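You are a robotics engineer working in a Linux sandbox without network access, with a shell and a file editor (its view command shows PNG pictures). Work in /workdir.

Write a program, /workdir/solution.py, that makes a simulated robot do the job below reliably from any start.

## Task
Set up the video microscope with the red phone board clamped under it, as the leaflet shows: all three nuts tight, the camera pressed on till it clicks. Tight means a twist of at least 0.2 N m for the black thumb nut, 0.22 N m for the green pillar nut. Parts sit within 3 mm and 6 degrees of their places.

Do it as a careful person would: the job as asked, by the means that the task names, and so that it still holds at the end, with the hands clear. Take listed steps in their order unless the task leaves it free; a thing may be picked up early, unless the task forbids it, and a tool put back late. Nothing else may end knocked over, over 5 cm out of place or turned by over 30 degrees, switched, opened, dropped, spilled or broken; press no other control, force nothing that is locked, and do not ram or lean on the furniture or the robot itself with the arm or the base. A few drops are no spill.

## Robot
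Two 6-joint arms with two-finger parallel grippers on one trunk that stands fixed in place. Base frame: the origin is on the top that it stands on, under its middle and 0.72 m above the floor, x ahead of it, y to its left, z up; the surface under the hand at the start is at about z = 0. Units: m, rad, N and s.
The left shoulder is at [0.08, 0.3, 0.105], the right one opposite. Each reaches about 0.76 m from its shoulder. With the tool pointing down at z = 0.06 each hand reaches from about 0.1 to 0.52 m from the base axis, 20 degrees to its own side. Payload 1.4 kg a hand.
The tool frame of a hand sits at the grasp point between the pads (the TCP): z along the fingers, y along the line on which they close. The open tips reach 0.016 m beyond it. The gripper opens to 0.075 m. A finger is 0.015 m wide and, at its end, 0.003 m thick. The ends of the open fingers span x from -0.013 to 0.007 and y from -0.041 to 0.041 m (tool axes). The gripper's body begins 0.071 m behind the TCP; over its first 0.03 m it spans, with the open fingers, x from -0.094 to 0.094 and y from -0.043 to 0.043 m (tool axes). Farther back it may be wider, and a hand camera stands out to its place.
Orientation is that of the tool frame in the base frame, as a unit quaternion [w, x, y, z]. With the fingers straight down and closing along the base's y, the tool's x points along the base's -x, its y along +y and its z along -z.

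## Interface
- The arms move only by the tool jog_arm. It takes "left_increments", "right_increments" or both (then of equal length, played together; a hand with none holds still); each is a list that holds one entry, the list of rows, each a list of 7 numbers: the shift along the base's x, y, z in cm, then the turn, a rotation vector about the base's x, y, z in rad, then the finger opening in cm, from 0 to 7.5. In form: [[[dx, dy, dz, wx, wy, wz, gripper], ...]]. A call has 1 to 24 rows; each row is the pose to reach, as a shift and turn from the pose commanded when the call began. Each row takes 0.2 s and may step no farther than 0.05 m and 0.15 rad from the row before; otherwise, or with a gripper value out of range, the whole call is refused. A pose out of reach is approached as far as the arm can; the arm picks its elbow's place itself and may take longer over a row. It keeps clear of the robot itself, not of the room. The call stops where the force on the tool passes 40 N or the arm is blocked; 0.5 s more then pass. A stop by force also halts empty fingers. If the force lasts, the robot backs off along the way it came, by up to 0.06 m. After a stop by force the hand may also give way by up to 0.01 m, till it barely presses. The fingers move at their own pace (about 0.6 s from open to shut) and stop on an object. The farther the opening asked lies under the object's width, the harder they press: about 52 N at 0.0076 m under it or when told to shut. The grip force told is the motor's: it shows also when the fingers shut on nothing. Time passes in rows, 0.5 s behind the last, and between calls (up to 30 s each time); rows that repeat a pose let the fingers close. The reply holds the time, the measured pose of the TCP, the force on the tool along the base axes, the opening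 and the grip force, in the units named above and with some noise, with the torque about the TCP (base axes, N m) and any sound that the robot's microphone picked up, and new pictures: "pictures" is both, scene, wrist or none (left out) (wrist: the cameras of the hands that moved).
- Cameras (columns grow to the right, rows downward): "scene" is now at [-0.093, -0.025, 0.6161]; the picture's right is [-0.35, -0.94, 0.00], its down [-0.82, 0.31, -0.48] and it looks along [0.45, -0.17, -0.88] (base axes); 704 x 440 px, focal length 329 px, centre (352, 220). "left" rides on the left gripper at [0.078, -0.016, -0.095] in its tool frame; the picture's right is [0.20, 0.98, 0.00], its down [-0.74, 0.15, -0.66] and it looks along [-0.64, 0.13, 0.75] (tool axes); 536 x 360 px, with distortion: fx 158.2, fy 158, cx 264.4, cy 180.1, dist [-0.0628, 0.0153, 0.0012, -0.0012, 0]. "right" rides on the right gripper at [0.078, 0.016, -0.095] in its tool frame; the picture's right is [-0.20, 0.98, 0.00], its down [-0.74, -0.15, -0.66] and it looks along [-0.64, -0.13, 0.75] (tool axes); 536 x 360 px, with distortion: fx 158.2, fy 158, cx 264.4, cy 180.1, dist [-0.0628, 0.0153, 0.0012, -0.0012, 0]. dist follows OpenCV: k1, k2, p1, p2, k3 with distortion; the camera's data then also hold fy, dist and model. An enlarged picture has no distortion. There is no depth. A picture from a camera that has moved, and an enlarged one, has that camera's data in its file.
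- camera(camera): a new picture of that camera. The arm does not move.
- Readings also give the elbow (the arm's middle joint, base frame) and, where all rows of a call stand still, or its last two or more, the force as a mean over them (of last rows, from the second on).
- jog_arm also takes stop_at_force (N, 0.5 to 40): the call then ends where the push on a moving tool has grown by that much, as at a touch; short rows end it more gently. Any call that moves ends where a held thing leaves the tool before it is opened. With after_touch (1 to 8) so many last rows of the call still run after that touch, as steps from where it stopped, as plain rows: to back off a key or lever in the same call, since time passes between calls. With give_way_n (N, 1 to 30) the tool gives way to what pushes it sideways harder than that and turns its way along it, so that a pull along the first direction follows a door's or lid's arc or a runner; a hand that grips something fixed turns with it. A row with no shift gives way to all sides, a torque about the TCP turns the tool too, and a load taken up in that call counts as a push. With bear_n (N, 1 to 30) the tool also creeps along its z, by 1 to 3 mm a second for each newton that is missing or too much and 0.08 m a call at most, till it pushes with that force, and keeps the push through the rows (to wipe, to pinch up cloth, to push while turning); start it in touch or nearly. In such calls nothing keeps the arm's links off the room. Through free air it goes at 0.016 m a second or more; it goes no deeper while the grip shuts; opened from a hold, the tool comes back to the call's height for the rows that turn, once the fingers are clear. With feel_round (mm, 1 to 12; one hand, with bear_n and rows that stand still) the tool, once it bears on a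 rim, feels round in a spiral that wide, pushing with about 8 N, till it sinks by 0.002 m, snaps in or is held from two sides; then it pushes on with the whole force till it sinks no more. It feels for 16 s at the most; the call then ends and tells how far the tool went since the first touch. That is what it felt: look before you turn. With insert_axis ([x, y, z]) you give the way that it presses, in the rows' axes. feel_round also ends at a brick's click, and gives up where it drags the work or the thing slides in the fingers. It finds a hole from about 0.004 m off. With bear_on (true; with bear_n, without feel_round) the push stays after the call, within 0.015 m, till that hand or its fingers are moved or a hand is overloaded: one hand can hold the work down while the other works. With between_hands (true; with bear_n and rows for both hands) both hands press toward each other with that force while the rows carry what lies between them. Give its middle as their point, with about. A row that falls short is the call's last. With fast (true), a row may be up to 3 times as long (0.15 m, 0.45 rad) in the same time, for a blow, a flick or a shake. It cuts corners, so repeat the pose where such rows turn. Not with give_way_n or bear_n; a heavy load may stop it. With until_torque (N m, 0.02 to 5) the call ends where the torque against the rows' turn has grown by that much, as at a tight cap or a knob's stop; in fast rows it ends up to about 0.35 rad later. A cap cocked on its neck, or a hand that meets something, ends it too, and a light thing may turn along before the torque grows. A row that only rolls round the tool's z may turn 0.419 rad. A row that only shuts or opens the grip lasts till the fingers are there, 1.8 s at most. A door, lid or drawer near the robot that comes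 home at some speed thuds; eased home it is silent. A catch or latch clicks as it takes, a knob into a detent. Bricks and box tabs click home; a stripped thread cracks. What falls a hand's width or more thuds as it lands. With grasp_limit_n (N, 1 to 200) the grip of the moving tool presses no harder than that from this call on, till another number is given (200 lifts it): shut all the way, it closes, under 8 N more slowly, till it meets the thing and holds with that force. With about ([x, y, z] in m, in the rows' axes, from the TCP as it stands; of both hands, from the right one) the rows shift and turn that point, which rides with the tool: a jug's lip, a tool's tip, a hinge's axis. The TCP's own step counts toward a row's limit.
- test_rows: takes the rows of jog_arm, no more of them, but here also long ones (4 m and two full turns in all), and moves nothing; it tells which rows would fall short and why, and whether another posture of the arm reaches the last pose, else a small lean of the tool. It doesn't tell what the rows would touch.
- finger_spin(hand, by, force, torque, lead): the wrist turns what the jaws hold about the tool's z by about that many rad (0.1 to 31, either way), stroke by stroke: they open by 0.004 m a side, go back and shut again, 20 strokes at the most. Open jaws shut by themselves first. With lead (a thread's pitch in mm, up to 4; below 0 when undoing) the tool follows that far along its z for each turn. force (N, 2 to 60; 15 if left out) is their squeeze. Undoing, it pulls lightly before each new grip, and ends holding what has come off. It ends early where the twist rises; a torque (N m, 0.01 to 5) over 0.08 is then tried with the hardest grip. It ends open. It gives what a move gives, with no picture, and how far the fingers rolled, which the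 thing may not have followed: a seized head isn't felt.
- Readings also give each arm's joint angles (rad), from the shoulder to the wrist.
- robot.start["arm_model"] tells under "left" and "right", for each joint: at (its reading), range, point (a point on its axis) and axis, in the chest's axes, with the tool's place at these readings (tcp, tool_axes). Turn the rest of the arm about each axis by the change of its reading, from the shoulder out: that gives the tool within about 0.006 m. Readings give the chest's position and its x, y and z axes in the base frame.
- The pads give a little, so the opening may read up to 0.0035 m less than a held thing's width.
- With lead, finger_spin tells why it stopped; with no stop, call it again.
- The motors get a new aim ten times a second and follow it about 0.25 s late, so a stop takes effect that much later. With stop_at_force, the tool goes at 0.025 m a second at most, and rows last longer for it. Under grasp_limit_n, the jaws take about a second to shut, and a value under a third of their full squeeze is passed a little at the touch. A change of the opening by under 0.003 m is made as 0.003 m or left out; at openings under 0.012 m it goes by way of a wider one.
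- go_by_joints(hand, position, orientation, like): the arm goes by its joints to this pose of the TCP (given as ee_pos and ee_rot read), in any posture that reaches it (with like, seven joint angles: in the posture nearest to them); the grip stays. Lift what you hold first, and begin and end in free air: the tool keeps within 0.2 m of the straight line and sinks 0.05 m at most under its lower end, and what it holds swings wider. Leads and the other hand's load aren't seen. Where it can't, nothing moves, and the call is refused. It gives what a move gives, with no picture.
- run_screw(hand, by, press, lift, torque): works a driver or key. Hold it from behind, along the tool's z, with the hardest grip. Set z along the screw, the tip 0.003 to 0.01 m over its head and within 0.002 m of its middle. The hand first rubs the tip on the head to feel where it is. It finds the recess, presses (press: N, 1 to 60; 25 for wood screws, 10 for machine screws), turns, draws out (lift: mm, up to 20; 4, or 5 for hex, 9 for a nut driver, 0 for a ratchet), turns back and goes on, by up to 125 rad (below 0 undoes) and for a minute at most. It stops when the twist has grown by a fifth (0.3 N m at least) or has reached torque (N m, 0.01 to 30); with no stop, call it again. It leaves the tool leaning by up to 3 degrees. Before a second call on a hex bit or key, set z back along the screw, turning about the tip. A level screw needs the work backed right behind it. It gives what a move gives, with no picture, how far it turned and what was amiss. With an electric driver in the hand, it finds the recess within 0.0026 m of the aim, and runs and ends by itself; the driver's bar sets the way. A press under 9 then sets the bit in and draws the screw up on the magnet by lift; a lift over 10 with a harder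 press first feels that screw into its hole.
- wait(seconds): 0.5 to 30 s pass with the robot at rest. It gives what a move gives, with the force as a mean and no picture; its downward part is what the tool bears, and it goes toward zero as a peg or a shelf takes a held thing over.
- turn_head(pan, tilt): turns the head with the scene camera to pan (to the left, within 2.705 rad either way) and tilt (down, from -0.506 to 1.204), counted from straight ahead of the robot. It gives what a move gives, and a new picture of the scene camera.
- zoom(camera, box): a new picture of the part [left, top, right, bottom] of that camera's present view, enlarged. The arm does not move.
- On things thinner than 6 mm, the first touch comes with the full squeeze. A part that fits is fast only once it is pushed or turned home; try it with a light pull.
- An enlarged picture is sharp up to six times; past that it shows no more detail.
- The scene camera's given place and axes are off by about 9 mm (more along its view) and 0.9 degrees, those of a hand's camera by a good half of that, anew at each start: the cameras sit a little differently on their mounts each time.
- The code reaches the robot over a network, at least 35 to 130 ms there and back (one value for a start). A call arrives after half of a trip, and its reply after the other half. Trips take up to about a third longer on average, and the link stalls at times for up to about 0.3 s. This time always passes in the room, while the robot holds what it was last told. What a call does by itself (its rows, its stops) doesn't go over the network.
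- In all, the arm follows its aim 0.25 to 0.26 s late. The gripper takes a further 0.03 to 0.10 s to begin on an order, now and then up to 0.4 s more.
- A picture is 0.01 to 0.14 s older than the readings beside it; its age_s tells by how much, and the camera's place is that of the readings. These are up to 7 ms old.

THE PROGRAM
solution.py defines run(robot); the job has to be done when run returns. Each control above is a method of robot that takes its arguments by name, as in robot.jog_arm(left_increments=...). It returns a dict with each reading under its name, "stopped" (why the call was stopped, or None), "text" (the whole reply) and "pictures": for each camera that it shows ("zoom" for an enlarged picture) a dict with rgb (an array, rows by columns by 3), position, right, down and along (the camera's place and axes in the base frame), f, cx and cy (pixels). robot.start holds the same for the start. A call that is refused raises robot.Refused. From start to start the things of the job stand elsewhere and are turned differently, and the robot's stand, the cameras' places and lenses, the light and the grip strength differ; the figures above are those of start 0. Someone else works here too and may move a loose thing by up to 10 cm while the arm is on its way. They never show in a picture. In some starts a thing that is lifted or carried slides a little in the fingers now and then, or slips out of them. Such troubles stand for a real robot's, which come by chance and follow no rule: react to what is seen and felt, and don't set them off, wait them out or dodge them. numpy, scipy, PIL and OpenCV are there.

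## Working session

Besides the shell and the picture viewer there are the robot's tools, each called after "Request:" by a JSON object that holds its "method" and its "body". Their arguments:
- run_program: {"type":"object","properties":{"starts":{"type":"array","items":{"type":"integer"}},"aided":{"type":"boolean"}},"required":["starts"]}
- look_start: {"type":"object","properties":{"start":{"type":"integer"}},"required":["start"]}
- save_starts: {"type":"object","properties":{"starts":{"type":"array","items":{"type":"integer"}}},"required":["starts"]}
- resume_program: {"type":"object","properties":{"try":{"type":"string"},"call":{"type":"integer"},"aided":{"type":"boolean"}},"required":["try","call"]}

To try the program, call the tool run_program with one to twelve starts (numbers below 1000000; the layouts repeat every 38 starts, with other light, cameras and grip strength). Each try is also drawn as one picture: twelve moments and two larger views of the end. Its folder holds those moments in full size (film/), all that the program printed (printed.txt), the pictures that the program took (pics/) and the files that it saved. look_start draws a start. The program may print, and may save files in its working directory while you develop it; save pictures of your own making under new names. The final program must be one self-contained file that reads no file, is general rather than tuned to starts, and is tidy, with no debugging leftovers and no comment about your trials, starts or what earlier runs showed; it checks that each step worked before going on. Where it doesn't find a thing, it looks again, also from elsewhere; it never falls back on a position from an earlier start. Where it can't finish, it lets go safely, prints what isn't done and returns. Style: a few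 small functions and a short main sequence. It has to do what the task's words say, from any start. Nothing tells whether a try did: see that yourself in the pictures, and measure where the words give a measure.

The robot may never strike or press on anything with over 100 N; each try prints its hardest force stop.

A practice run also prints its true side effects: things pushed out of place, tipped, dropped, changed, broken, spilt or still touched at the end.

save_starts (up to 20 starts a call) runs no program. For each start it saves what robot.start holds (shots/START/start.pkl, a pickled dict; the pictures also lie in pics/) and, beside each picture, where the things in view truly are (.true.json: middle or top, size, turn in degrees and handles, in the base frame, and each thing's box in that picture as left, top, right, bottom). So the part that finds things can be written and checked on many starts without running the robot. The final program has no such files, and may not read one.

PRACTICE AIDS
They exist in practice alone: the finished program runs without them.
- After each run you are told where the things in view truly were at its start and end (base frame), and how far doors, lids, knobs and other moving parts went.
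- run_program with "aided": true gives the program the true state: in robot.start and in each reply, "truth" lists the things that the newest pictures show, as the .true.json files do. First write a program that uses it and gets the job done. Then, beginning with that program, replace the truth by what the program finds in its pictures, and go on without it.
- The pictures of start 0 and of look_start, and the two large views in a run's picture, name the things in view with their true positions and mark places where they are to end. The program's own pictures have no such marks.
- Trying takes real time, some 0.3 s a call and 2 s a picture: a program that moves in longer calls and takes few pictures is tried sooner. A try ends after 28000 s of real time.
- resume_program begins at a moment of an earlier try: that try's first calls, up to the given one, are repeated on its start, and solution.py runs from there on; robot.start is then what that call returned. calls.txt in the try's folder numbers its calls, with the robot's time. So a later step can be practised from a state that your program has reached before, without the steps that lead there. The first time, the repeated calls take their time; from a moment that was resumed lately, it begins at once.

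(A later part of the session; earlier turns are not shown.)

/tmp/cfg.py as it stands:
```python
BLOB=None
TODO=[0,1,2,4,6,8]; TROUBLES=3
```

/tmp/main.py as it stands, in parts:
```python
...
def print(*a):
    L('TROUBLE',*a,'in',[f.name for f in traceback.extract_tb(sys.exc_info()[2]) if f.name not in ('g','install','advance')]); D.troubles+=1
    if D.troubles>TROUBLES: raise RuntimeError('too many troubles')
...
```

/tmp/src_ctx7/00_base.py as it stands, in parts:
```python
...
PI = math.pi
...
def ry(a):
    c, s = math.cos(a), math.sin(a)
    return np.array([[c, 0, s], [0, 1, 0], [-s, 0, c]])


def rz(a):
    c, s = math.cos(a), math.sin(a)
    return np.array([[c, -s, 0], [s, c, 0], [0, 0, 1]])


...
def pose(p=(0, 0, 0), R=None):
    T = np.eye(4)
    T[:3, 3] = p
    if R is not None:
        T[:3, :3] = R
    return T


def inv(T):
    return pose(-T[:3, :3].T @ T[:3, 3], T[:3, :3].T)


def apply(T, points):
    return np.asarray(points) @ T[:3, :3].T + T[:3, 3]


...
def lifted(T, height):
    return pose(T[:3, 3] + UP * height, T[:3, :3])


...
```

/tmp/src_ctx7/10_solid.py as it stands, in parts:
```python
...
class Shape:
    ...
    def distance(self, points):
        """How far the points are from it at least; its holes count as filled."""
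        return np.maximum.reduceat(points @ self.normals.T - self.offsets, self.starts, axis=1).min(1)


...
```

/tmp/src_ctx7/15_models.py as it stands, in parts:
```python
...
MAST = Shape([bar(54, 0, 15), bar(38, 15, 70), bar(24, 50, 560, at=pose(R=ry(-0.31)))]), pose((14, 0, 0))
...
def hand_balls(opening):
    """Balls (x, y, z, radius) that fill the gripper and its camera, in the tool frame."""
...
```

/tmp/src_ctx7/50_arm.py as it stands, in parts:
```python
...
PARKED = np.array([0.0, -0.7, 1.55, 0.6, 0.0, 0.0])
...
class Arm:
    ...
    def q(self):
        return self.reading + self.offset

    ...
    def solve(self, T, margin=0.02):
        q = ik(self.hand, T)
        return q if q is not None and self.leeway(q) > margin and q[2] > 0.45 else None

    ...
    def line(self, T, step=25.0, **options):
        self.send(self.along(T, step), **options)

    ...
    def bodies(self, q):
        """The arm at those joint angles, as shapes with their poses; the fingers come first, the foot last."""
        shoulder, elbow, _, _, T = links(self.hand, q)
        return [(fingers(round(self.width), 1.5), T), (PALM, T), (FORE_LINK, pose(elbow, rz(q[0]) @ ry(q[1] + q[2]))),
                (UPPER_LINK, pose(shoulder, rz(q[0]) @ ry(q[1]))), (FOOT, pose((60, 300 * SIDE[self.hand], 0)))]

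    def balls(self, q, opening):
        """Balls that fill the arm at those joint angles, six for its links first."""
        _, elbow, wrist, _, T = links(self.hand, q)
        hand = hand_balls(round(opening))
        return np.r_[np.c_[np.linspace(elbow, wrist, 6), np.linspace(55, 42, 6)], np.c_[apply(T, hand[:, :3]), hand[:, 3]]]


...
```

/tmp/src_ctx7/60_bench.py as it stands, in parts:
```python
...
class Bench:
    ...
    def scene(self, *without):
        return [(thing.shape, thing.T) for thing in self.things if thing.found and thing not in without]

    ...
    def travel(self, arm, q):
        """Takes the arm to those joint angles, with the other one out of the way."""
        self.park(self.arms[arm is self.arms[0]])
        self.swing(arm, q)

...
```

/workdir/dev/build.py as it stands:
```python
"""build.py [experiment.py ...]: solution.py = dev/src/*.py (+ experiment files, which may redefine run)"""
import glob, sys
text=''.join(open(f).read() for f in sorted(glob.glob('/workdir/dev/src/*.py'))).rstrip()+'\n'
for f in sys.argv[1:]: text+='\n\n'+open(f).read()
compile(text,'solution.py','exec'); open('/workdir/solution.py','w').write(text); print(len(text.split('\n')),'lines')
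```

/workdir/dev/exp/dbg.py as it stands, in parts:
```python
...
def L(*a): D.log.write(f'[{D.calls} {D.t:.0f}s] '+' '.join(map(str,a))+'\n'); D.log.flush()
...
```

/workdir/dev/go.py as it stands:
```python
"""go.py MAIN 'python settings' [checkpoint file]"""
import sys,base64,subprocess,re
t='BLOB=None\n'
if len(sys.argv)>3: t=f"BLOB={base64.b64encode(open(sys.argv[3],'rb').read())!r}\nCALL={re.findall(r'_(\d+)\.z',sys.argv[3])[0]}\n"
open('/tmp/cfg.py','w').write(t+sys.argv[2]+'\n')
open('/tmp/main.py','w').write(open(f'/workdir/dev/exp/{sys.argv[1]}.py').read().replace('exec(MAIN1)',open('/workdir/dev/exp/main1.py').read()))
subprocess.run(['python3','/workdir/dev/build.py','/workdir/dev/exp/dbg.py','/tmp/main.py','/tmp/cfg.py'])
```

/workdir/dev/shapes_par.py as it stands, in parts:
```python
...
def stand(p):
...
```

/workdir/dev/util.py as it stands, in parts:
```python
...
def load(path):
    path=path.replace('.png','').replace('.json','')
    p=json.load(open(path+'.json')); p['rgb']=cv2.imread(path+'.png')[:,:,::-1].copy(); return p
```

```bash
cd /workdir; for s in 0 11 13; do grep -h "FEEL\|TRY\|TEXT\|RESYNC\|SLID\|TROUBLE\|=====\|DOWN" runs/038_start$s/dbg.txt | cut -c1-420 | head -24; echo; done
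```

```text
[54 86s] ===== teal cradle right pinch 0 tilt 20 drop 0 sweep 0 cost 0.9  from [ 458. -105.    0.] cpu 0
[75 130s] TRY 1.5 [-1.5 -0.1]
[77 148s] TEXT jog_arm ['the right tool went since the first touch: [-0.0005, 0.0008, 0.0003]']
[78 149s] FEEL cradle 4 4 level 5 before [-0.21  0.66  7.54] after [-0.9   1.23  0.13] [ 0.   -1.44  5.02] then [-0.98  1.31  0.13] [-0.08 -0.83  4.41] 20s
[80 153s] RESYNC (-1.0 3.1 -8.0 | 0.9 1.0 0.6) dq [ -4.  19.  17. -28. -25.  -7.]
[83 153s] SLID (-0.1 -0.0 -0.6 | -0.5 -0.8 -0.1) stand (0.0 -0.0 0.0 | 0.0 -0.0 0.0)
[84 156s] TRY 2.5 [-2.33 -0.91]
[86 174s] TEXT jog_arm ['the right tool went since the first touch: [-0.0006, -0.0002, -0.0024]']
[87 176s] FEEL cradle 4 8 level 5 before [-2.32  0.27  8.29] after [-4.13  1.69  1.38] [-0.05 -1.8   8.58] then [-4.15  1.68  1.31] [ 2.07 -1.95  9.64] 19s
[89 179s] RESYNC (-7.8 -0.9 -11.9 | -0.9 1.7 0.2) dq [ 11.  21.  25. -15.  -7.  10.]
[92 179s] SLID (-0.5 0.1 -2.1 | -2.5 0.7 0.6) stand (0.1 -0.0 0.0 | 0.0 -0.0 0.0)
[95 187s] TRY 2.0 [-0.39  1.96]
[97 206s] TEXT jog_arm ['the right tool went since the first touch: [0.0, -0.0001, 0.0004]']
[98 207s] FEEL cradle 3 2 level 5 before [0.49 2.65 8.01] after [-0.08  2.11  4.81] [-0.02 -0.66  3.19] then [-0.5   2.47  4.8 ] [-0.4  -0.5   3.56] 19s
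[100 210s] RESYNC (4.0 3.4 -1.9 | 0.5 -0.9 0.5) dq [ 1. 12. 10. -5. -8. -7.]
[103 210s] SLID (0.0 0.0 0.1 | -0.5 -0.8 0.2) stand (-0.1 -0.0 0.0 | 0.0 -0.0 -0.0)
[104 214s] TRY 0 [0. 0.]
[106 232s] TEXT jog_arm ['the right tool went since the first touch: [-0.0004, 0.001, 0.0002]']
[107 233s] FEEL cradle 4 4 level 5 before [-0.18  1.2   6.88] after [0.61 1.81 4.31] [-0.22 -1.13  4.97] then [0.71 1.71 4.31] [-1.19 -0.36  5.78] 19s
[108 234s] DOWN [0.53 1.81 3.95]
[114 238s] ===== teal cradle left pinch 0 tilt 10 drop 0 sweep 0 cost 1.0  from [275. -88.  18.] cpu 0
[135 274s] TRY 1.5 [-1.11  1.01]
[137 293s] TEXT jog_arm ['the left tool went since the first touch: [-0.0006, 0.0004, -0.0004]']
[138 294s] FEEL cradle 4 4 level 5 before [-0.77  0.81  7.63] after [-1.44 -0.86  0.41] [0.3  0.16 4.6 ] then [-1.44 -0.86  0.41] [ 1.21 -1.55  4.12] 20s

[53 85s] ===== teal cradle left pinch 0 tilt -10 drop 0 sweep 0 cost 1.0  from [208. 210.   0.] cpu 0
[72 120s] TRY 1.5 [-1.43  0.44]
[74 139s] TEXT jog_arm ['the left tool went since the first touch: [-0.0007, 0.001, -0.001]']
[75 140s] FEEL cradle 4 4 level 5 before [-1.03 -0.27  6.78] after [-1.27  0.48  0.29] [ 0.68 -1.29  4.7 ] then [-1.27  0.48  0.29] [ 0.06 -1.28  4.71] 20s
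[77 144s] RESYNC (0.5 0.2 -10.4 | 0.1 1.1 0.2) dq [  8.  19.  12. -21.  15.   7.]
[80 144s] SLID (0.1 -0.1 -0.7 | 0.8 0.3 0.0) stand (0.0 0.0 0.0 | 0.0 0.0 0.0)
[83 152s] TRY 2.5 [-0.89  2.34]
[85 171s] TEXT jog_arm ['the left tool went since the first touch: [-0.0004, 0.001, -0.0021]']
[86 172s] FEEL cradle 4 8 level 5 before [-1.9   2.05  6.78] after [-1.93  1.76  0.44] [ 0.34 -1.39  8.14] then [-2.02  1.77  0.36] [ 1.06 -3.13  9.48] 20s
[88 176s] RESYNC (-0.4 -0.0 -12.2 | 0.0 0.7 0.1) dq [  4.  17.  34. -11.  18.   1.]
[91 176s] SLID (0.3 0.0 -1.9 | 0.5 1.8 -0.1) stand (-0.0 0.1 0.0 | 0.0 -0.0 -0.0)
[94 184s] TRY 2.0 [0.58 1.91]
[96 202s] TEXT jog_arm ['the left tool went since the first touch: [0.0003, -0.0002, 0.0]']
[97 203s] FEEL cradle 3 2 level 5 before [0.75 1.86 5.31] after [ 0.98 -0.01  2.41] [ 0.01 -0.16  2.9 ] then [0.98 0.07 2.41] [0.26 0.15 2.16] 20s
[99 207s] RESYNC (4.0 -4.0 -1.3 | -0.8 -1.2 0.2) dq [ -3.  18.   3. -34.   6. -11.]
[102 207s] SLID (-0.1 0.1 0.1 | 0.3 0.5 -0.0) stand (0.0 0.1 -0.0 | 0.0 -0.0 0.0)
[103 210s] TRY 0 [0. 0.]
[105 229s] TEXT jog_arm ['the left tool went since the first touch: [0.0, 0.0003, 0.0005]']
[106 230s] FEEL cradle 4 4 level 5 before [ 0.88 -0.24  7.41] after [1.23 0.13 2.91] [ 0.15 -0.73  4.71] then [ 1.46 -0.31  2.94] [-0.12 -0.49  5.09] 20s
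[107 231s] DOWN [1.55 0.4  1.95]
[113 235s] ===== red phone board left pinch 0 tilt 30 drop 0 sweep 0 cost 2.0  from [323. 224.   8.] cpu 0
[125 260s] TROUBLE the red phone board has slid too far in the fingers; trying again in ['deliver', 'carry', 'allow_for_slide']
[135 271s] ===== red phone board left pinch 0 tilt 30 drop 0 sweep 0 cost 2.6  from [319. 228.   8.] cpu 0
[146 287s] TROUBLE the red phone board has slid too far in the fingers; trying again in ['deliver', 'carry', 'allow_for_slide']

[54 86s] ===== teal cradle left pinch 0 tilt 20 drop 0 sweep 0 cost 1.1  from [563. 244.   0.] cpu 0
[79 135s] TRY 1.5 [ 1.28 -0.79]
[81 153s] TEXT jog_arm ['the left tool went since the first touch: [-0.0003, 0.0, -0.0021]']
[82 154s] FEEL cradle 4 4 level 5 before [ 1.49 -1.19  9.46] after [ 2.42 -2.19  0.32] [-0.37  0.85  4.5 ] then [ 2.38 -2.21  0.33] [-3.1   1.47  5.09] 20s
[84 158s] RESYNC (1.1 2.6 -10.0 | 1.3 0.7 0.3) dq [ 5. 28.  4.  0. -1.  1.]
[87 158s] SLID (-0.1 -0.1 -1.2 | 0.8 0.6 -0.0) stand (0.0 0.0 0.0 | 0.0 -0.0 0.0)
[90 166s] TRY 2.5 [ 1.26 -2.16]
[92 184s] TEXT jog_arm ['the left tool went since the first touch: [0.0002, 0.0003, -0.0011]']
[93 185s] FEEL cradle 4 8 level 5 before [ 2.59 -1.97  8.83] after [ 3.07 -1.67  1.56] [-0.96  2.94  8.13] then [ 1.7  -2.29  1.21] [-0.46  2.21  9.97] 20s
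[95 189s] RESYNC (-0.1 -0.4 -11.2 | 0.5 0.4 -0.1) dq [  4.  27.  20. -29. -12.  10.]
[98 189s] SLID (-0.2 0.1 -1.0 | -0.5 -0.8 0.3) stand (-0.0 -0.0 -0.0 | 0.0 -0.0 -0.0)
[101 198s] TRY 2.0 [-1.71  1.04]
[103 216s] TEXT jog_arm ['the left tool went since the first touch: [-0.0003, -0.0002, -0.0009]']
[104 217s] FEEL cradle 3 2 level 5 before [-3.38 -0.06  6.14] after [-2.86  0.54  3.36] [-0.39  0.48  3.06] then [-2.83  0.48  3.34] [-0.54 -0.3   2.97] 19s
[106 221s] RESYNC (5.3 9.9 -1.9 | 1.6 -1.1 0.4) dq [  6.  11.  25. -20. -15.   7.]
[109 221s] SLID (0.0 -0.1 -0.3 | 0.4 1.1 -0.1) stand (-0.1 0.1 0.0 | 0.0 -0.0 -0.0)
[110 224s] TRY 0 [0. 0.]
[112 242s] TEXT jog_arm ['the left tool went since the first touch: [-0.0006, 0.0006, 0.0004]']
[113 244s] FEEL cradle 4 4 level 5 before [-0.57  1.19  6.72] after [0.35 1.75 2.9 ] [0.02 0.82 4.7 ] then [0.36 1.74 2.98] [-0.9   0.37  4.39] 20s
[114 244s] DOWN [0.25 1.46 1.93]
[120 248s] TROUBLE no hand can take the red phone board as it lies; trying again in ['choose', 'choose']
[120 248s] TROUBLE no hand can take the red phone board as it lies; trying again in ['choose', 'choose']
[120 248s] TROUBLE no hand can take the red phone board as it lies; trying again in ['choose', 'choose']
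[120 248s] TROUBLE no hand can take the red phone board as it lies; trying again in ['choose', 'choose']
```

```bash
cd /workdir; export OMP_NUM_THREADS=1
tail -3 /tmp/p1.txt; python3 dev/t_why.py 1:1 2:1 3:1 4:1 9:1 10:1 13:1 15:1 16:1 2>&1 | cut -c1-200
```

```text
17 [276. -85.] 0deg 53s rows 2224: crad r0 t10, boar r0 t30, clam r0 t0, clam r0 t-10, thum l0 t30 s120, thum l0 t30 s90, long r0 t40 d72 c2.0, lamp r0 t50 d36 c2.0, oran r0 t40 d24, focu r3 t30 c2.0, brac r0 t0 VIA, brac l0 t40, wash l0 t40, gree r0 t40 s105, lens r0 t40, came r0 t20, !no hand can take the monitor as it lies; trying again
18 [279. -85.] -0deg 72s rows 2262: crad r0 t0, boar l0 t30, clam l0 t0, clam l0 t20, thum l0 t30 s120, thum r0 t30 s120, long r0 t60 d24 c1.9, lamp r0 t30 d48 c1.7, oran r0 t40 d24, focu r0 t40, brac r0 t0 VIA, brac l0 t40, wash l0 t40, gree l0 t50 s105, lens r0 t40, came r0 t20, !no hand can take the monitor as it lies; trying again
19 [277. 114.] 0deg 61s rows 2444: crad l0 t0, !no hand can take the red phone board as it lies; trying agai, clam l0 t0, thum l0 t30 s120, !no hand can take the long spacer as it lies; trying again, lamp l0 t30 d48 c1.7, oran l0 t40 d24, focu r0 t0 VIA, focu l0 t40, brac r1 t0 VIA, brac l1 t40, wash r0 t40, gree l0 t50 s105, lens l0 t40, came l0 t20, moni l3 t0 VIA, moni r0 t50
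1:1 red phone board [ 318. -166.] -20 reachable 13 seatings ['right0/-30', 'right0/30', 'right0/40', 'right0/50']
    6.1 left pinch 0 tilt 40 dro board 6.1 ball17 0
    6.1 left pinch 0 tilt 30 dro board 6.1 ball17 0
2:1 red phone board [341.  79.] 2 reachable 16 seatings ['left0/30', 'left0/40', 'left0/50', 'right0/-30', 'right0/30', 'right0/40', 'right0/50']
    6.1 left pinch 0 tilt 40 dro board 6.1 ball17 0
    6.1 left pinch 0 tilt 50 dro board 6.1 ball17 0
3:1 red phone board [443. 112.] -10 reachable 19 seatings ['left0/30', 'left0/40', 'left0/50', 'right0/-30', 'right0/30', 'right0/40']
    6.1 left pinch 0 tilt 30 dro board 6.1 ball17 0
    6.1 left pinch 0 tilt 40 dro board 6.1 ball17 0
4:1 red phone board [328.  51.] 3 reachable 15 seatings ['left0/30', 'left0/40', 'left0/50', 'right0/-30', 'right0/30', 'right0/40']
    6.1 left pinch 0 tilt -10 dr board 6.1 ball15 0
    6.1 left pinch 0 tilt 0 drop board 6.1 ball16 0
9:1 red phone board [308. 141.] 29 reachable 17 seatings ['left0/30', 'left0/40', 'left0/50', 'right0/-30', 'right0/30', 'right0/40', 'right0/50']
    6.1 right pinch 0 tilt 40 dr board 6.1 ball14 0
    6.1 left pinch 0 tilt 10 dro board 6.1 ball15 0
10:1 red phone board [300.  89.] -20 reachable 21 seatings ['left0/30', 'left0/40', 'left0/50']
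    6.1 right pinch 0 tilt 20 dr board 6.1 ball13 0
    6.1 left pinch 0 tilt 0 drop board 6.1 ball12 0
13:1 red phone board [337.  89.] 31 reachable 18 seatings ['left0/30', 'left0/40', 'left0/50', 'right0/-30', 'right0/30', 'right0/40']
    6.1 right pinch 0 tilt 10 dr board 6.1 ball12 0
    6.1 left pinch 0 tilt 10 dro board 6.1 ball15 0
15:1 red phone board [337. 207.] 7 reachable 18 seatings ['left0/30', 'left0/40', 'left0/50', 'right0/30', 'right0/40', 'right0/50']
    6.1 left pinch 0 tilt 50 dro board 6.1 ball17 0
    6.1 left pinch 0 tilt 0 drop board 6.1 ball17 0
16:1 red phone board [378. 283.] -4 reachable 17 seatings ['left0/-30', 'left0/30', 'left0/40', 'left0/50', 'right0/30', 'right0/40', 'right0/50']
    6.1 left pinch 0 tilt 20 dro board 6.1 ball13 0
    6.1 left pinch 0 tilt 10 dro board 6.1 ball15 0
```

```bash
cd /workdir; export OMP_NUM_THREADS=1; python3 dev/t_why.py 11:7 12:0 12:10 14:8 15:2 16:8 17:15 18:15 19:6 3:5 6:3 6:5 8:3 8:11 10:14 10:15 3:11 5:5 5:8 8:12 9:11 7:10 2>&1 | sed 's/seatings.*//' | cut -c1-200 | awk 'NR%1==0' | paste -sd' ' | sed 's/ \([0-9]*:[0-9]* \)/\n\1/g' | tr -s ' ' | cut -c1-175; python3 -c "
import cv2; im=cv2.imread('m.png'); cv2.imwrite('m.png',cv2.resize(im,None,fx=.8,fy=.8,interpolation=cv2.INTER_AREA))"
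```

```text
11:7 ring lamp [576. 49.] -122 reachable 10 -11.1 left pinch 1 tilt 40 dro camera -11.1 ball105 0 -15.7 right pinch 0 tilt 50 dr clutter -15.7 ball103 2
12:0 teal cradle [664. 111.] 95 reachable 2 -2.1 left pinch 0 tilt 50 dro lamp -2.1 ball104 1 -22.9 left pinch 0 tilt 60 dro table -22.9 ball105 0
12:10 monitor bracket [ 205. -280.] 92 reachable 17 5.9 right pinch 1 tilt -10 d bracket 5.9 ball24 0 5.9 right pinch 1 tilt 0 dro bracket 5.9 ball26 0
14:8 orange spacer [537. 74.] 19 reachable 11 5.3 left pinch 0 tilt 30 dro monitor 5.3 ball104 3 -1.7 left pinch 0 tilt 40 dro monitor -1.7 ball93 1
15:2 left gold clamp [590. 228.] 92 reachable 5 -9.4 left pinch 0 tilt 20 dro monitor -9.4 ball105 0 -11.2 left pinch 0 tilt 30 dro monitor -11.2 ball105 1
16:8 orange spacer [545. 197.] 83 reachable 6 -0.3 left pinch 0 tilt 10 dro lens -0.3 ball105 0 -6.7 left pinch 0 tilt 40 dro lens -6.7 ball106 0
17:15 monitor [596. 42.] -28 reachable 9 5.2 right pinch 0 tilt 60 dr green 5.2 ball3 0 0.8 right pinch 2 tilt 50 dr clutter 0.8 ball90 2
18:15 monitor [578. -6.] 0 reachable 2 -40.3 right pinch 5 tilt 60 dr clutter -40.3 ball103 0 -43.0 right pinch 3 tilt 60 dr clutter -43.0 ball103 1
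19:6 long spacer [531. 62.] 6 reachable 30 -7.1 left pinch 0 tilt 50 dro clutter -7.1 ball97 0 -7.1 right pinch 0 tilt 50 dr clutter -7.1 ball97 0
3:5 right thumb nut [592. -90.] -1 reachable 38 -3.9 right pinch 0 tilt 30 dr clutter -3.9 ball99 1 -5.3 right pinch 0 tilt 30 dr clutter -5.3 ball95 0
6:3 right gold clamp [666. 79.] -152 reachable 3 -21.5 left pinch 1 tilt 60 dro table -21.5 ball105 0 -22.5 left pinch 0 tilt 60 dro table -22.5 ball104 0
6:5 right thumb nut [585. 113.] -118 reachable 41 -3.3 left pinch 0 tilt 40 dro monitor -3.3 ball72 0 -3.5 left pinch 0 tilt 50 dro monitor -3.5 ball71 0
8:3 right gold clamp [611. 158.] 80 reachable 4 2.4 left pinch 0 tilt 30 dro monitor 2.4 ball107 0 -6.8 left pinch 0 tilt 40 dro monitor -6.8 ball73 2
8:11 washer [603. 92.] 43 reachable 36 1.8 left pinch 0 tilt 30 dro monitor 1.8 ball107 0 1.0 left pinch 0 tilt 30 dro monitor 1.0 ball99 1
10:14 blue camera [601. -25.] 0 reachable 32 -1.2 right pinch 0 tilt 40 dr green -1.2 ball3 0 -4.1 right pinch 0 tilt 40 dr clutter -4.1 ball103 0
10:15 monitor [563. 80.] -12 reachable 7 5.5 right pinch 2 tilt 50 dr clutter 5.5 ball103 2 4.0 right pinch 2 tilt 60 dr clutter 4.0 ball103 1
3:11 washer [ 128. -246.] -1 reachable 155 -2.3 left pinch 0 tilt 40 dro stand 4.1 ball104 0 -2.6 left pinch 0 tilt 50 dro table 1.7 ball104 0
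5:5 right thumb nut [ 3. -76.] 1 reachable 272 1.4 right pinch 0 tilt 40 dr mast 1.4 ball12 0 -0.7 right pinch 0 tilt 40 dr foot -0.7 ball105 2
5:8 orange spacer [ -14. -188.] 35 reachable 29 5.8 left pinch 0 tilt 30 dro orange 5.8 ball27 0 5.8 left pinch 0 tilt 20 dro orange 5.8 ball27 0
8:12 green nut [ 421. -146.] 5 reachable 155 3.2 right pinch 0 tilt -30 d stand 3.2 ball105 0 2.1 right pinch 0 tilt 10 dr bracket 2.1 ball90 2
9:11 washer [ 367. -251.] 7 reachable 154 5.1 right pinch 0 tilt -10 d bracket 5.1 ball107 2 4.9 right pinch 0 tilt -10 d bracket 4.9 ball107 2
7:10 monitor bracket [ 110. -431.] 73 reachable 24 5.9 right pinch 1 tilt 10 dr bracket 5.9 ball32 0 5.9 right pinch 1 tilt -20 d bracket 5.9 ball33 0
```

View /workdir/m.png

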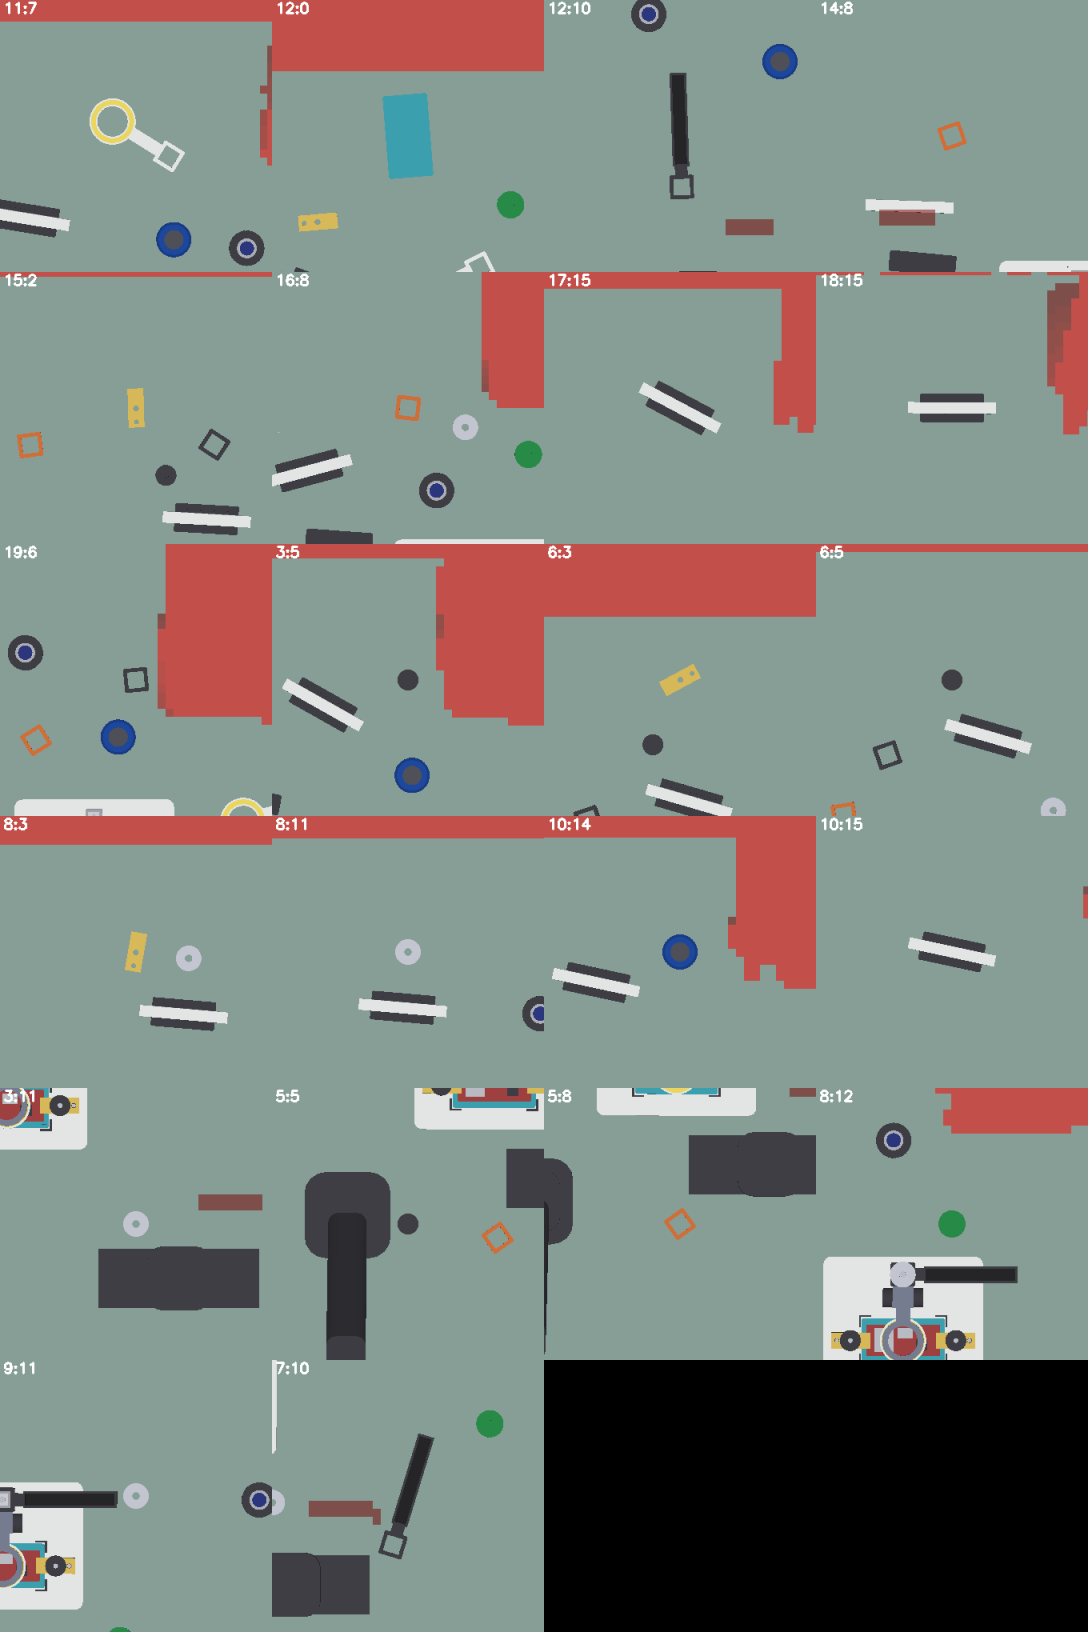

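```bash
cd /workdir; cat > dev/exp/e39.py <<'EOF'
exec(MAIN1)
RNG=np.random.default_rng(1)
def things_room(bench,arm,q):
    b=arm.balls(q,arm.opening); r=bench.clutter.distance(b[:,:3]*(1,1,0)+(0,0,10))-b[:,3]
    r=np.where(b[:,2]-b[:,3]<60,r,bench.clutter.distance(b[:,:3])-b[:,3]).min()
    return min([r]+[(sh.distance(apply(inv(T),b[:,:3]))-b[:,3]).min() for sh,T in bench.scene()+[a.bodies(PARKED)[-1] for a in bench.arms]+[MAST]])
def probe(bench):
    out=[]
    for arm in [bench.arms[HAND_K]]:
        arm.opening=40.0
        for tilt,roll in [(t,r) for r in (0,30,-30,60,-60,90,-90) for t in (62,80)]:
            for _ in range(6000):
                R=rz(RNG.uniform(-1.2,1.2))@ry(PI-math.radians(tilt))@rz(math.radians(roll)); hb=hand_balls(40); low=((hb[:,:3]@R.T)[:,2]-hb[:,3]).min()
                T=pose((RNG.uniform(250,680),RNG.uniform(-600,500),-low),R); qs=[arm.solve(lifted(T,h),0.08) for h in (-30,0,30)]
                if all(q is not None and q[2]>0.7 and abs(q[4])<0.7 for q in qs) and min(things_room(bench,arm,q) for q in qs)>18: break
            else: L('NOSPOT',tilt,roll); continue
            try:
                bench.travel(arm,qs[2]); arm.line(lifted(T,4),5.0)
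                for h in range(0,-36,-4):
                    arm.line(lifted(T,h),2.0); lag=arm.T[2,3]-lifted(T,h)[2,3]; out.append((arm.hand,tilt,roll,h,arm.T,arm.force,lag))
                    if lag>9 or arm.force[2]>14: break
                L('TOUCH',arm.hand,tilt,roll,'h',h,'lag',f'{lag:.1f}',arm.force,'model low',f'{(apply(arm.T,hb[:,:3])[:,2]-hb[:,3]).min():.1f}','ball',(apply(arm.T,hb[:,:3])[:,2]-hb[:,3]).argmin())
                arm.line(lifted(T,30),6.0)
            except Trouble as t: L('TROUBLE',t)
            pickle.dump(out,open('touch.pkl','wb'))
_cal=calibrate
def calibrate(bench):
    global HAND_K
    _cal(bench); HAND_K=int(bench.stand.T[1,3]<-50 and bench.stand.T[0,3]<278); probe(bench)
EOF
python3 dev/go.py e39 'TODO=[]; TROUBLES=30'
```

```text
2144 lines
```

Request:
{"method": "run_program", "body": {"starts": [17,15], "aided": true}}

```text
start 17: the program ran to its end; ended at 306 s after 145 calls; force stops 0; side effects: none; picture: runs/039_start17/film.png
truly, at the start (base frame, m): teal board cradle middle [0.261, 0.11, 0.004], turned -91.0 degrees; red phone board middle [0.393, 0.115, 0.01], turned -110.0 degrees; gold board clamp middle [0.15, 0.008, 0.004], turned 28.0 degrees; gold board clamp middle [0.108, 0.118, 0.004], turned 64.0 degrees; long black spacer middle [0.166, -0.147, 0.028], turned 24.0 degrees; short orange spacer middle [0.218, 0.254, 0.01], turned 42.0 degrees; white ring lamp middle [0.255, -0.265, 0.011], turned -81.0 degrees; grey focus arm middle [0.444, -0.147, 0.02], turned 17.0 degrees; black zoom lens middle [0.313, -0.514, 0.043], turned 136.0 degrees; black monitor bracket middle [0.22, -0.433, 0.012], turned -8.0 degrees; thick silver washer middle [0.476, 0.047, 0.003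], turned -2.0 degrees; small white monitor middle [0.597, 0.041, 0.043], turned -118.0 degrees; black thumb nut middle [0.572, 0.165, 0.008], turned 54.0 degrees; black thumb nut middle [0.455, -0.016, 0.008], turned -19.0 degrees; blue microscope camera middle [0.481, -0.283, 0.02], turned -169.0 degrees; green pillar nut middle [0.34, -0.398, 0.008], turned -53.0 degrees
truly, at the end (base frame, m): teal board cradle middle [0.261, 0.11, 0.004], turned -91.0 degrees; red phone board middle [0.393, 0.115, 0.01], turned -110.0 degrees; gold board clamp middle [0.15, 0.008, 0.004], turned 28.0 degrees; gold board clamp middle [0.108, 0.118, 0.004], turned 64.0 degrees; long black spacer middle [0.166, -0.147, 0.028], turned 24.0 degrees; short orange spacer middle [0.218, 0.254, 0.01], turned 42.0 degrees; white ring lamp middle [0.255, -0.265, 0.011], turned -81.0 degrees; grey focus arm middle [0.444, -0.147, 0.02], turned 17.0 degrees; black zoom lens middle [0.313, -0.514, 0.043], turned 136.0 degrees; black monitor bracket middle [0.22, -0.433, 0.012], turned -8.0 degrees; thick silver washer middle [0.476, 0.047, 0.003], turned -2.0 degrees; small white monitor middle [0.597, 0.041, 0.043], turned -118.0 degrees; black thumb nut middle [0.572, 0.165, 0.008], turned 54.0 degrees; black thumb nut middle [0.455, -0.016, 0.008], turned -19.0 degrees; blue microscope camera middle [0.481, -0.283, 0.02], turned -169.0 degrees; green pillar nut middle [0.34, -0.398, 0.008], turned -53.0 degrees

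start 15: the program ran to its end; ended at 265 s after 133 calls; force stops 0; side effects: none; picture: runs/039_start15/film.png
truly, at the start (base frame, m): teal board cradle middle [0.246, 0.273, 0.004], turned -91.0 degrees; red phone board middle [0.335, 0.206, 0.01], turned -82.0 degrees; gold board clamp middle [0.589, 0.228, 0.004], turned -178.0 degrees; gold board clamp middle [0.122, 0.035, 0.004], turned -8.0 degrees; long black spacer middle [0.543, 0.129, 0.028], turned -33.0 degrees; short orange spacer middle [0.541, 0.36, 0.01], turned 8.0 degrees; white ring lamp middle [0.193, -0.384, 0.011], turned -54.0 degrees; grey focus arm middle [0.35, -0.2, 0.02], turned -124.0 degrees; black zoom lens middle [0.467, -0.018, 0.043], turned -127.0 degrees; black monitor bracket middle [0.341, -0.352, 0.012], turned 97.0 degrees; thick silver washer middle [0.182, -0.121, 0.003], turned -19.0 degrees; small white monitor middle [0.45, 0.139, 0.043], turned -93.0 degrees; black thumb nut middle [0.506, 0.19, 0.008], turned 174.0 degrees; black thumb nut middle [0.402, 0.215, 0.008], turned 114.0 degrees; blue microscope camera middle [0.488, -0.128, 0.02], turned 156.0 degrees; green pillar nut middle [0.069, -0.141, 0.008], turned -19.0 degrees
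truly, at the end (base frame, m): teal board cradle middle [0.246, 0.273, 0.004], turned -91.0 degrees; red phone board middle [0.335, 0.206, 0.01], turned -82.0 degrees; gold board clamp middle [0.589, 0.228, 0.004], turned -178.0 degrees; gold board clamp middle [0.122, 0.035, 0.004], turned -8.0 degrees; long black spacer middle [0.543, 0.129, 0.028], turned -33.0 degrees; short orange spacer middle [0.629, 0.375, 0.01], turned 10.0 degrees; white ring lamp middle [0.193, -0.384, 0.011], turned -54.0 degrees; grey focus arm middle [0.35, -0.2, 0.02], turned -124.0 degrees; black zoom lens middle [0.467, -0.018, 0.043], turned -127.0 degrees; black monitor bracket middle [0.341, -0.352, 0.012], turned 97.0 degrees; thick silver washer middle [0.182, -0.121, 0.003], turned -19.0 degrees; small white monitor middle [0.45, 0.139, 0.043], turned -93.0 degrees; black thumb nut middle [0.506, 0.19, 0.008], turned 174.0 degrees; black thumb nut middle [0.402, 0.215, 0.008], turned 114.0 degrees; blue microscope camera middle [0.488, -0.128, 0.02], turned 156.0 degrees; green pillar nut middle [0.069, -0.141, 0.008], turned -19.0 degrees
```

```bash
cd /workdir; grep -h "TOUCH\|NOSPOT\|TROUBLE\|MOVED" runs/039_start1[57]/dbg.txt | cut -c1-150; python3 - <<'EOF'
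import pickle,numpy as np
np.set_printoptions(precision=1,suppress=True,linewidth=200)
for s in (17,15):
    o=pickle.load(open(f'/workdir/runs/039_start{s}/touch.pkl','rb'))
    last=None
    for hand,t,r,h,T,F,lag in o:
        if (t,r)!=last: print(); print(hand[0],t,r,end=': '); last=(t,r)
        cam=np.array([78,16*(1 if hand=='right' else -1),-95]); print(f'{(T[:3,:3]@cam+T[:3,3])[2]:.0f}/{F[2]:.0f}',end=' ')
EOF
```

```text
[1 2s] MOVED gold board clamp [122.  35.   4.] [0.0, 0.008]
[1 2s] MOVED black thumb nut [402. 215.   8.] [0.0, 0.015]
[62 102s] TOUCH left 62 0 h -16 lag 9.9 [-3.1 -0.9 10.2] model low -7.2 ball 98
[68 122s] TOUCH left 80 0 h 0 lag 9.8 [0.2 0.5 1.4] model low 8.5 ball 98
[79 147s] TOUCH left 62 30 h -20 lag 12.7 [-4.2 -0.3  8.8] model low -8.8 ball 99
[86 158s] TOUCH left 80 30 h -12 lag 9.3 [-1.5  0.7  4.4] model low -5.6 ball 99
[98 177s] TOUCH left 62 -30 h -32 lag 11.8 [-3.3  1.8  8.5] model low -22.2 ball 98
[109 192s] TOUCH left 80 -30 h -28 lag 10.1 [-0.9  0.   2.6] model low -20.1 ball 98
[114 204s] MOVED short orange spacer [599. 370.  10.] [0.0, 0.02]
[115 205s] MOVED short orange spacer [629. 375.  10.] [0.0, 0.02]
[116 206s] TOUCH left 62 60 h -12 lag 10.2 [-2.2 -0.4  2.7] model low -1.7 ball 5
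[123 217s] TOUCH left 80 60 h -12 lag 9.9 [ 0.3 -0.8  1.1] model low -3.9 ball 99
[124 219s] NOSPOT 62 -60
[124 219s] NOSPOT 80 -60
[131 244s] TOUCH left 62 90 h -16 lag 12.3 [-1.8 -0.4  3.2] model low -3.7 ball 3
[132 246s] NOSPOT 80 90
[132 246s] NOSPOT 62 -90
[132 246s] NOSPOT 80 -90
[1 2s] MOVED gold board clamp [108. 118.   4.] [0.0, 0.008]
[1 2s] MOVED black thumb nut [455. -16.   8.] [0.0, 0.015]
[63 107s] TOUCH right 62 0 h -20 lag 12.0 [-3.9 -0.1 11.2] model low -8.7 ball 99
[69 117s] TOUCH right 80 0 h -8 lag 10.5 [-4.6 -0.1  6.9] model low -1.7 ball 99
[81 135s] TOUCH right 62 30 h -32 lag 11.6 [1.2 1.1 2.6] model low -23.0 ball 99
[94 166s] TOUCH right 80 30 h -28 lag 9.4 [-0.5 -0.3  2.6] model low -19.8 ball 99
[104 196s] TOUCH right 62 -30 h -20 lag 12.8 [-4.8  3.3 16.5] model low -7.9 ball 98
[110 206s] TOUCH right 80 -30 h -8 lag 9.6 [-4.  1.  8.] model low -1.6 ball 98
[117 225s] TOUCH right 62 60 h -8 lag 9.7 [-0.3 -0.3  1.8] model low 1.6 ball 5
[129 242s] TOUCH right 80 60 h -32 lag 8.5 [ 1.6  3.  -0.4] model low -24.1 ball 99
[130 245s] NOSPOT 62 -60
[136 268s] TOUCH right 80 -60 h -8 lag 9.4 [-0.9 -1.8  1.6] model low 0.1 ball 98
[137 270s] NOSPOT 62 90
[137 270s] NOSPOT 80 90
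[142 289s] TOUCH right 62 -90 h -8 lag 10.3 [-0.3 -0.9  1.7] model low 2.3 ball 2
[143 291s] NOSPOT 80 -90

r 62 0: 24/1 20/2 15/1 13/4 13/7 12/11 
r 80 0: 25/1 23/4 24/7 
r 62 30: 38/1 34/0 29/0 25/1 22/1 18/-0 14/1 13/2 12/3 
r 80 30: 43/0 41/0 36/0 32/-1 26/0 23/-0 21/-0 20/3 
r 62 -30: 21/2 17/1 15/1 13/6 12/13 12/16 
r 80 -30: 24/0 22/1 22/8 
r 62 60: 55/0 52/0 51/2 
r 80 60: 53/0 48/1 44/2 39/-0 34/-0 32/0 28/1 23/0 24/-0 
r 80 -60: 25/1 21/1 21/2 
r 62 -90: 63/1 60/-0 59/2 
l 62 0: 23/0 20/-1 15/1 14/7 14/10 
l 80 0: 33/1 
l 62 30: 22/-0 18/1 15/0 11/3 11/7 11/9 
l 80 30: 25/0 20/1 18/1 18/4 
l 62 -30: 36/1 33/2 29/0 24/0 21/1 17/0 13/1 13/6 13/8 
l 80 -30: 43/1 37/1 33/1 29/0 25/1 21/-0 19/2 19/3 
l 62 60: 27/1 24/0 21/5 20/3 
l 80 60: 23/0 19/1 17/0 17/1 
l 62 90: 60/1 57/1 55/1 54/2 53/3 
```

```bash
cd /workdir; export OMP_NUM_THREADS=1
python3 - <<'EOF'
import pickle,cv2,glob,numpy as np
ims=[]
for n in (19,18,3,12):
    o=pickle.load(open(sorted(glob.glob(f'/workdir/runs/*_start{n}/views.pkl'))[-1],'rb'))
    v=[v for v in o if v['cam']=='scene'][:2]
    im=cv2.imdecode(v[1]['rgb'],1); ims.append(cv2.resize(im[:800,200:1500],None,fx=.6,fy=.6,interpolation=cv2.INTER_AREA))
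cv2.imwrite('m.png',np.vstack([np.hstack(ims[:2]),np.hstack(ims[2:])]))
EOF
```

```text
(no output)
```

View /workdir/m.png

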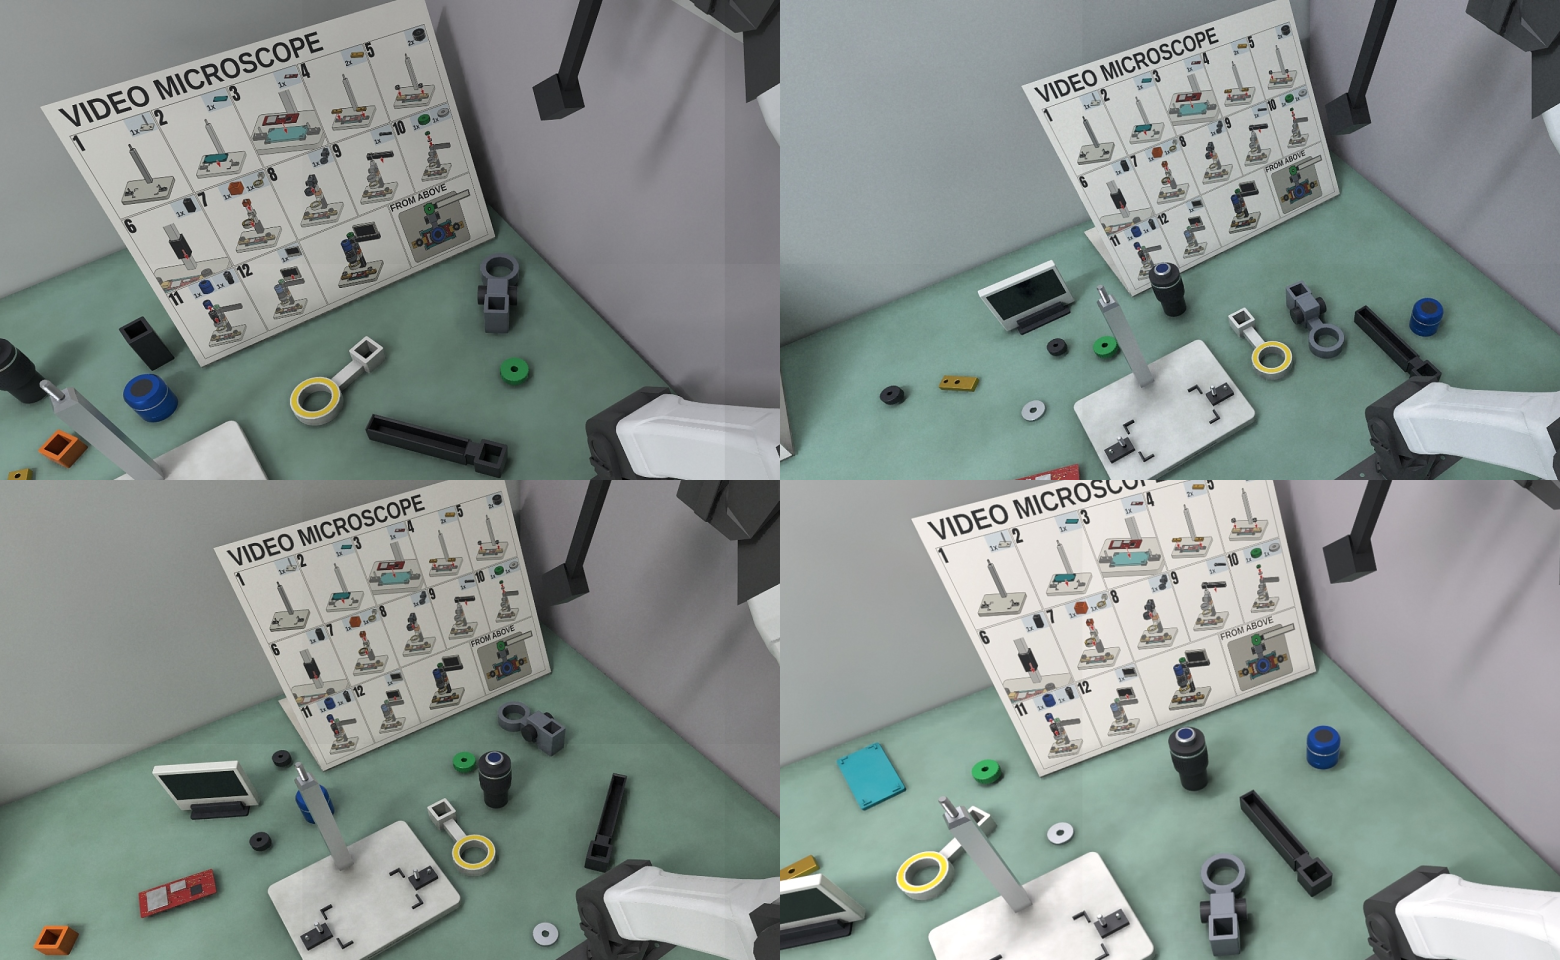

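```bash
cd /workdir; export OMP_NUM_THREADS=1; cat /tmp/c.py | head -24 | cut -c1-220
```

```text
exec(open('/workdir/dev/ck.py').read())
import collections
P=[p for f in glob.glob('/workdir/runs/037_start*/probe.pkl') for p in pickle.load(open(f,'rb'))]
b,_,_=load_ck(glob.glob('runs/037_start13/ck_0_*')[0]); A={a.hand:a for a in b.arms}
def room(hand,q,op,oq):
    arm=A[hand]; other=b.arms[arm is b.arms[0]]; balls=arm.balls(q,op)[6:]
    bodies=dict(foot=arm.bodies(q)[-1],upper=arm.bodies(q)[-2],mast=MAST,ofoot=other.bodies(oq)[-1],oup=other.bodies(oq)[-2],ofore=other.bodies(oq)[2],opalm=other.bodies(oq)[1])
    d={k:sh.distance(apply(inv(T),balls[:,:3]))-balls[:,3] for k,(sh,T) in bodies.items()}; k=min(d,key=lambda k:d[k].min()); i=d[k].argmin(); hb=hand_balls(round(op))[i]
    return d[k].min(),k,'finger' if hb[2]>-55 else 'cam' if hb[0]>80 else 'bar' if hb[0]>20 else 'palm' if hb[2]>-110 else 'motor',balls[i]
R=collections.defaultdict(list); N=collections.defaultdict(list)
for hand,qs,text,op,oq in P:
    m=re.search(r'\(row (\d+): the arm would meet[^;]*; short by ([\d.]+)',text)
    if m and int(m[1])>10:
        k=int(m[1])-1; s=float(m[2])*1000/4.5; q=qs[k]+(qs[k-1]-qs[k])*s
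        r=room(hand,q,op,oq); R[r[1],r[2]].append((r[0],*r[3][:3],hand))
    elif 'every row' in text: r=room(hand,qs[-1],op,oq); N[r[1],r[2]].append(r[0])
    elif m: r=room(hand,qs[int(m[1])-1],op,oq); R['early',r[1]].append((r[0],*r[3][:3],hand))
for k,v in sorted(R.items()): print(k,len(v),np.percentile([x[0] for x in v],[0,10,50,90,100]).round(),'| free',len(N[k]),np.percentile(N[k] or [0],[0,50,100]).round())
im=np.full((700,1500,3),255,'u1')
for (ob,what),v in R.items():
    for r,x,y,z,hand in v:
        c=(0,0,255) if r>12 else (0,160,255) if r>4 else (0,180,0) if r>-4 else (255,0,0)
        for u in ((int(500-y*1.0),int(400-x*1.5)),(int(1150+x*1.5),int(650-z*2.5))): cv2.putText(im,what[0],u,0,0.4,c,1)
cv2.imwrite('m.png',im)
```

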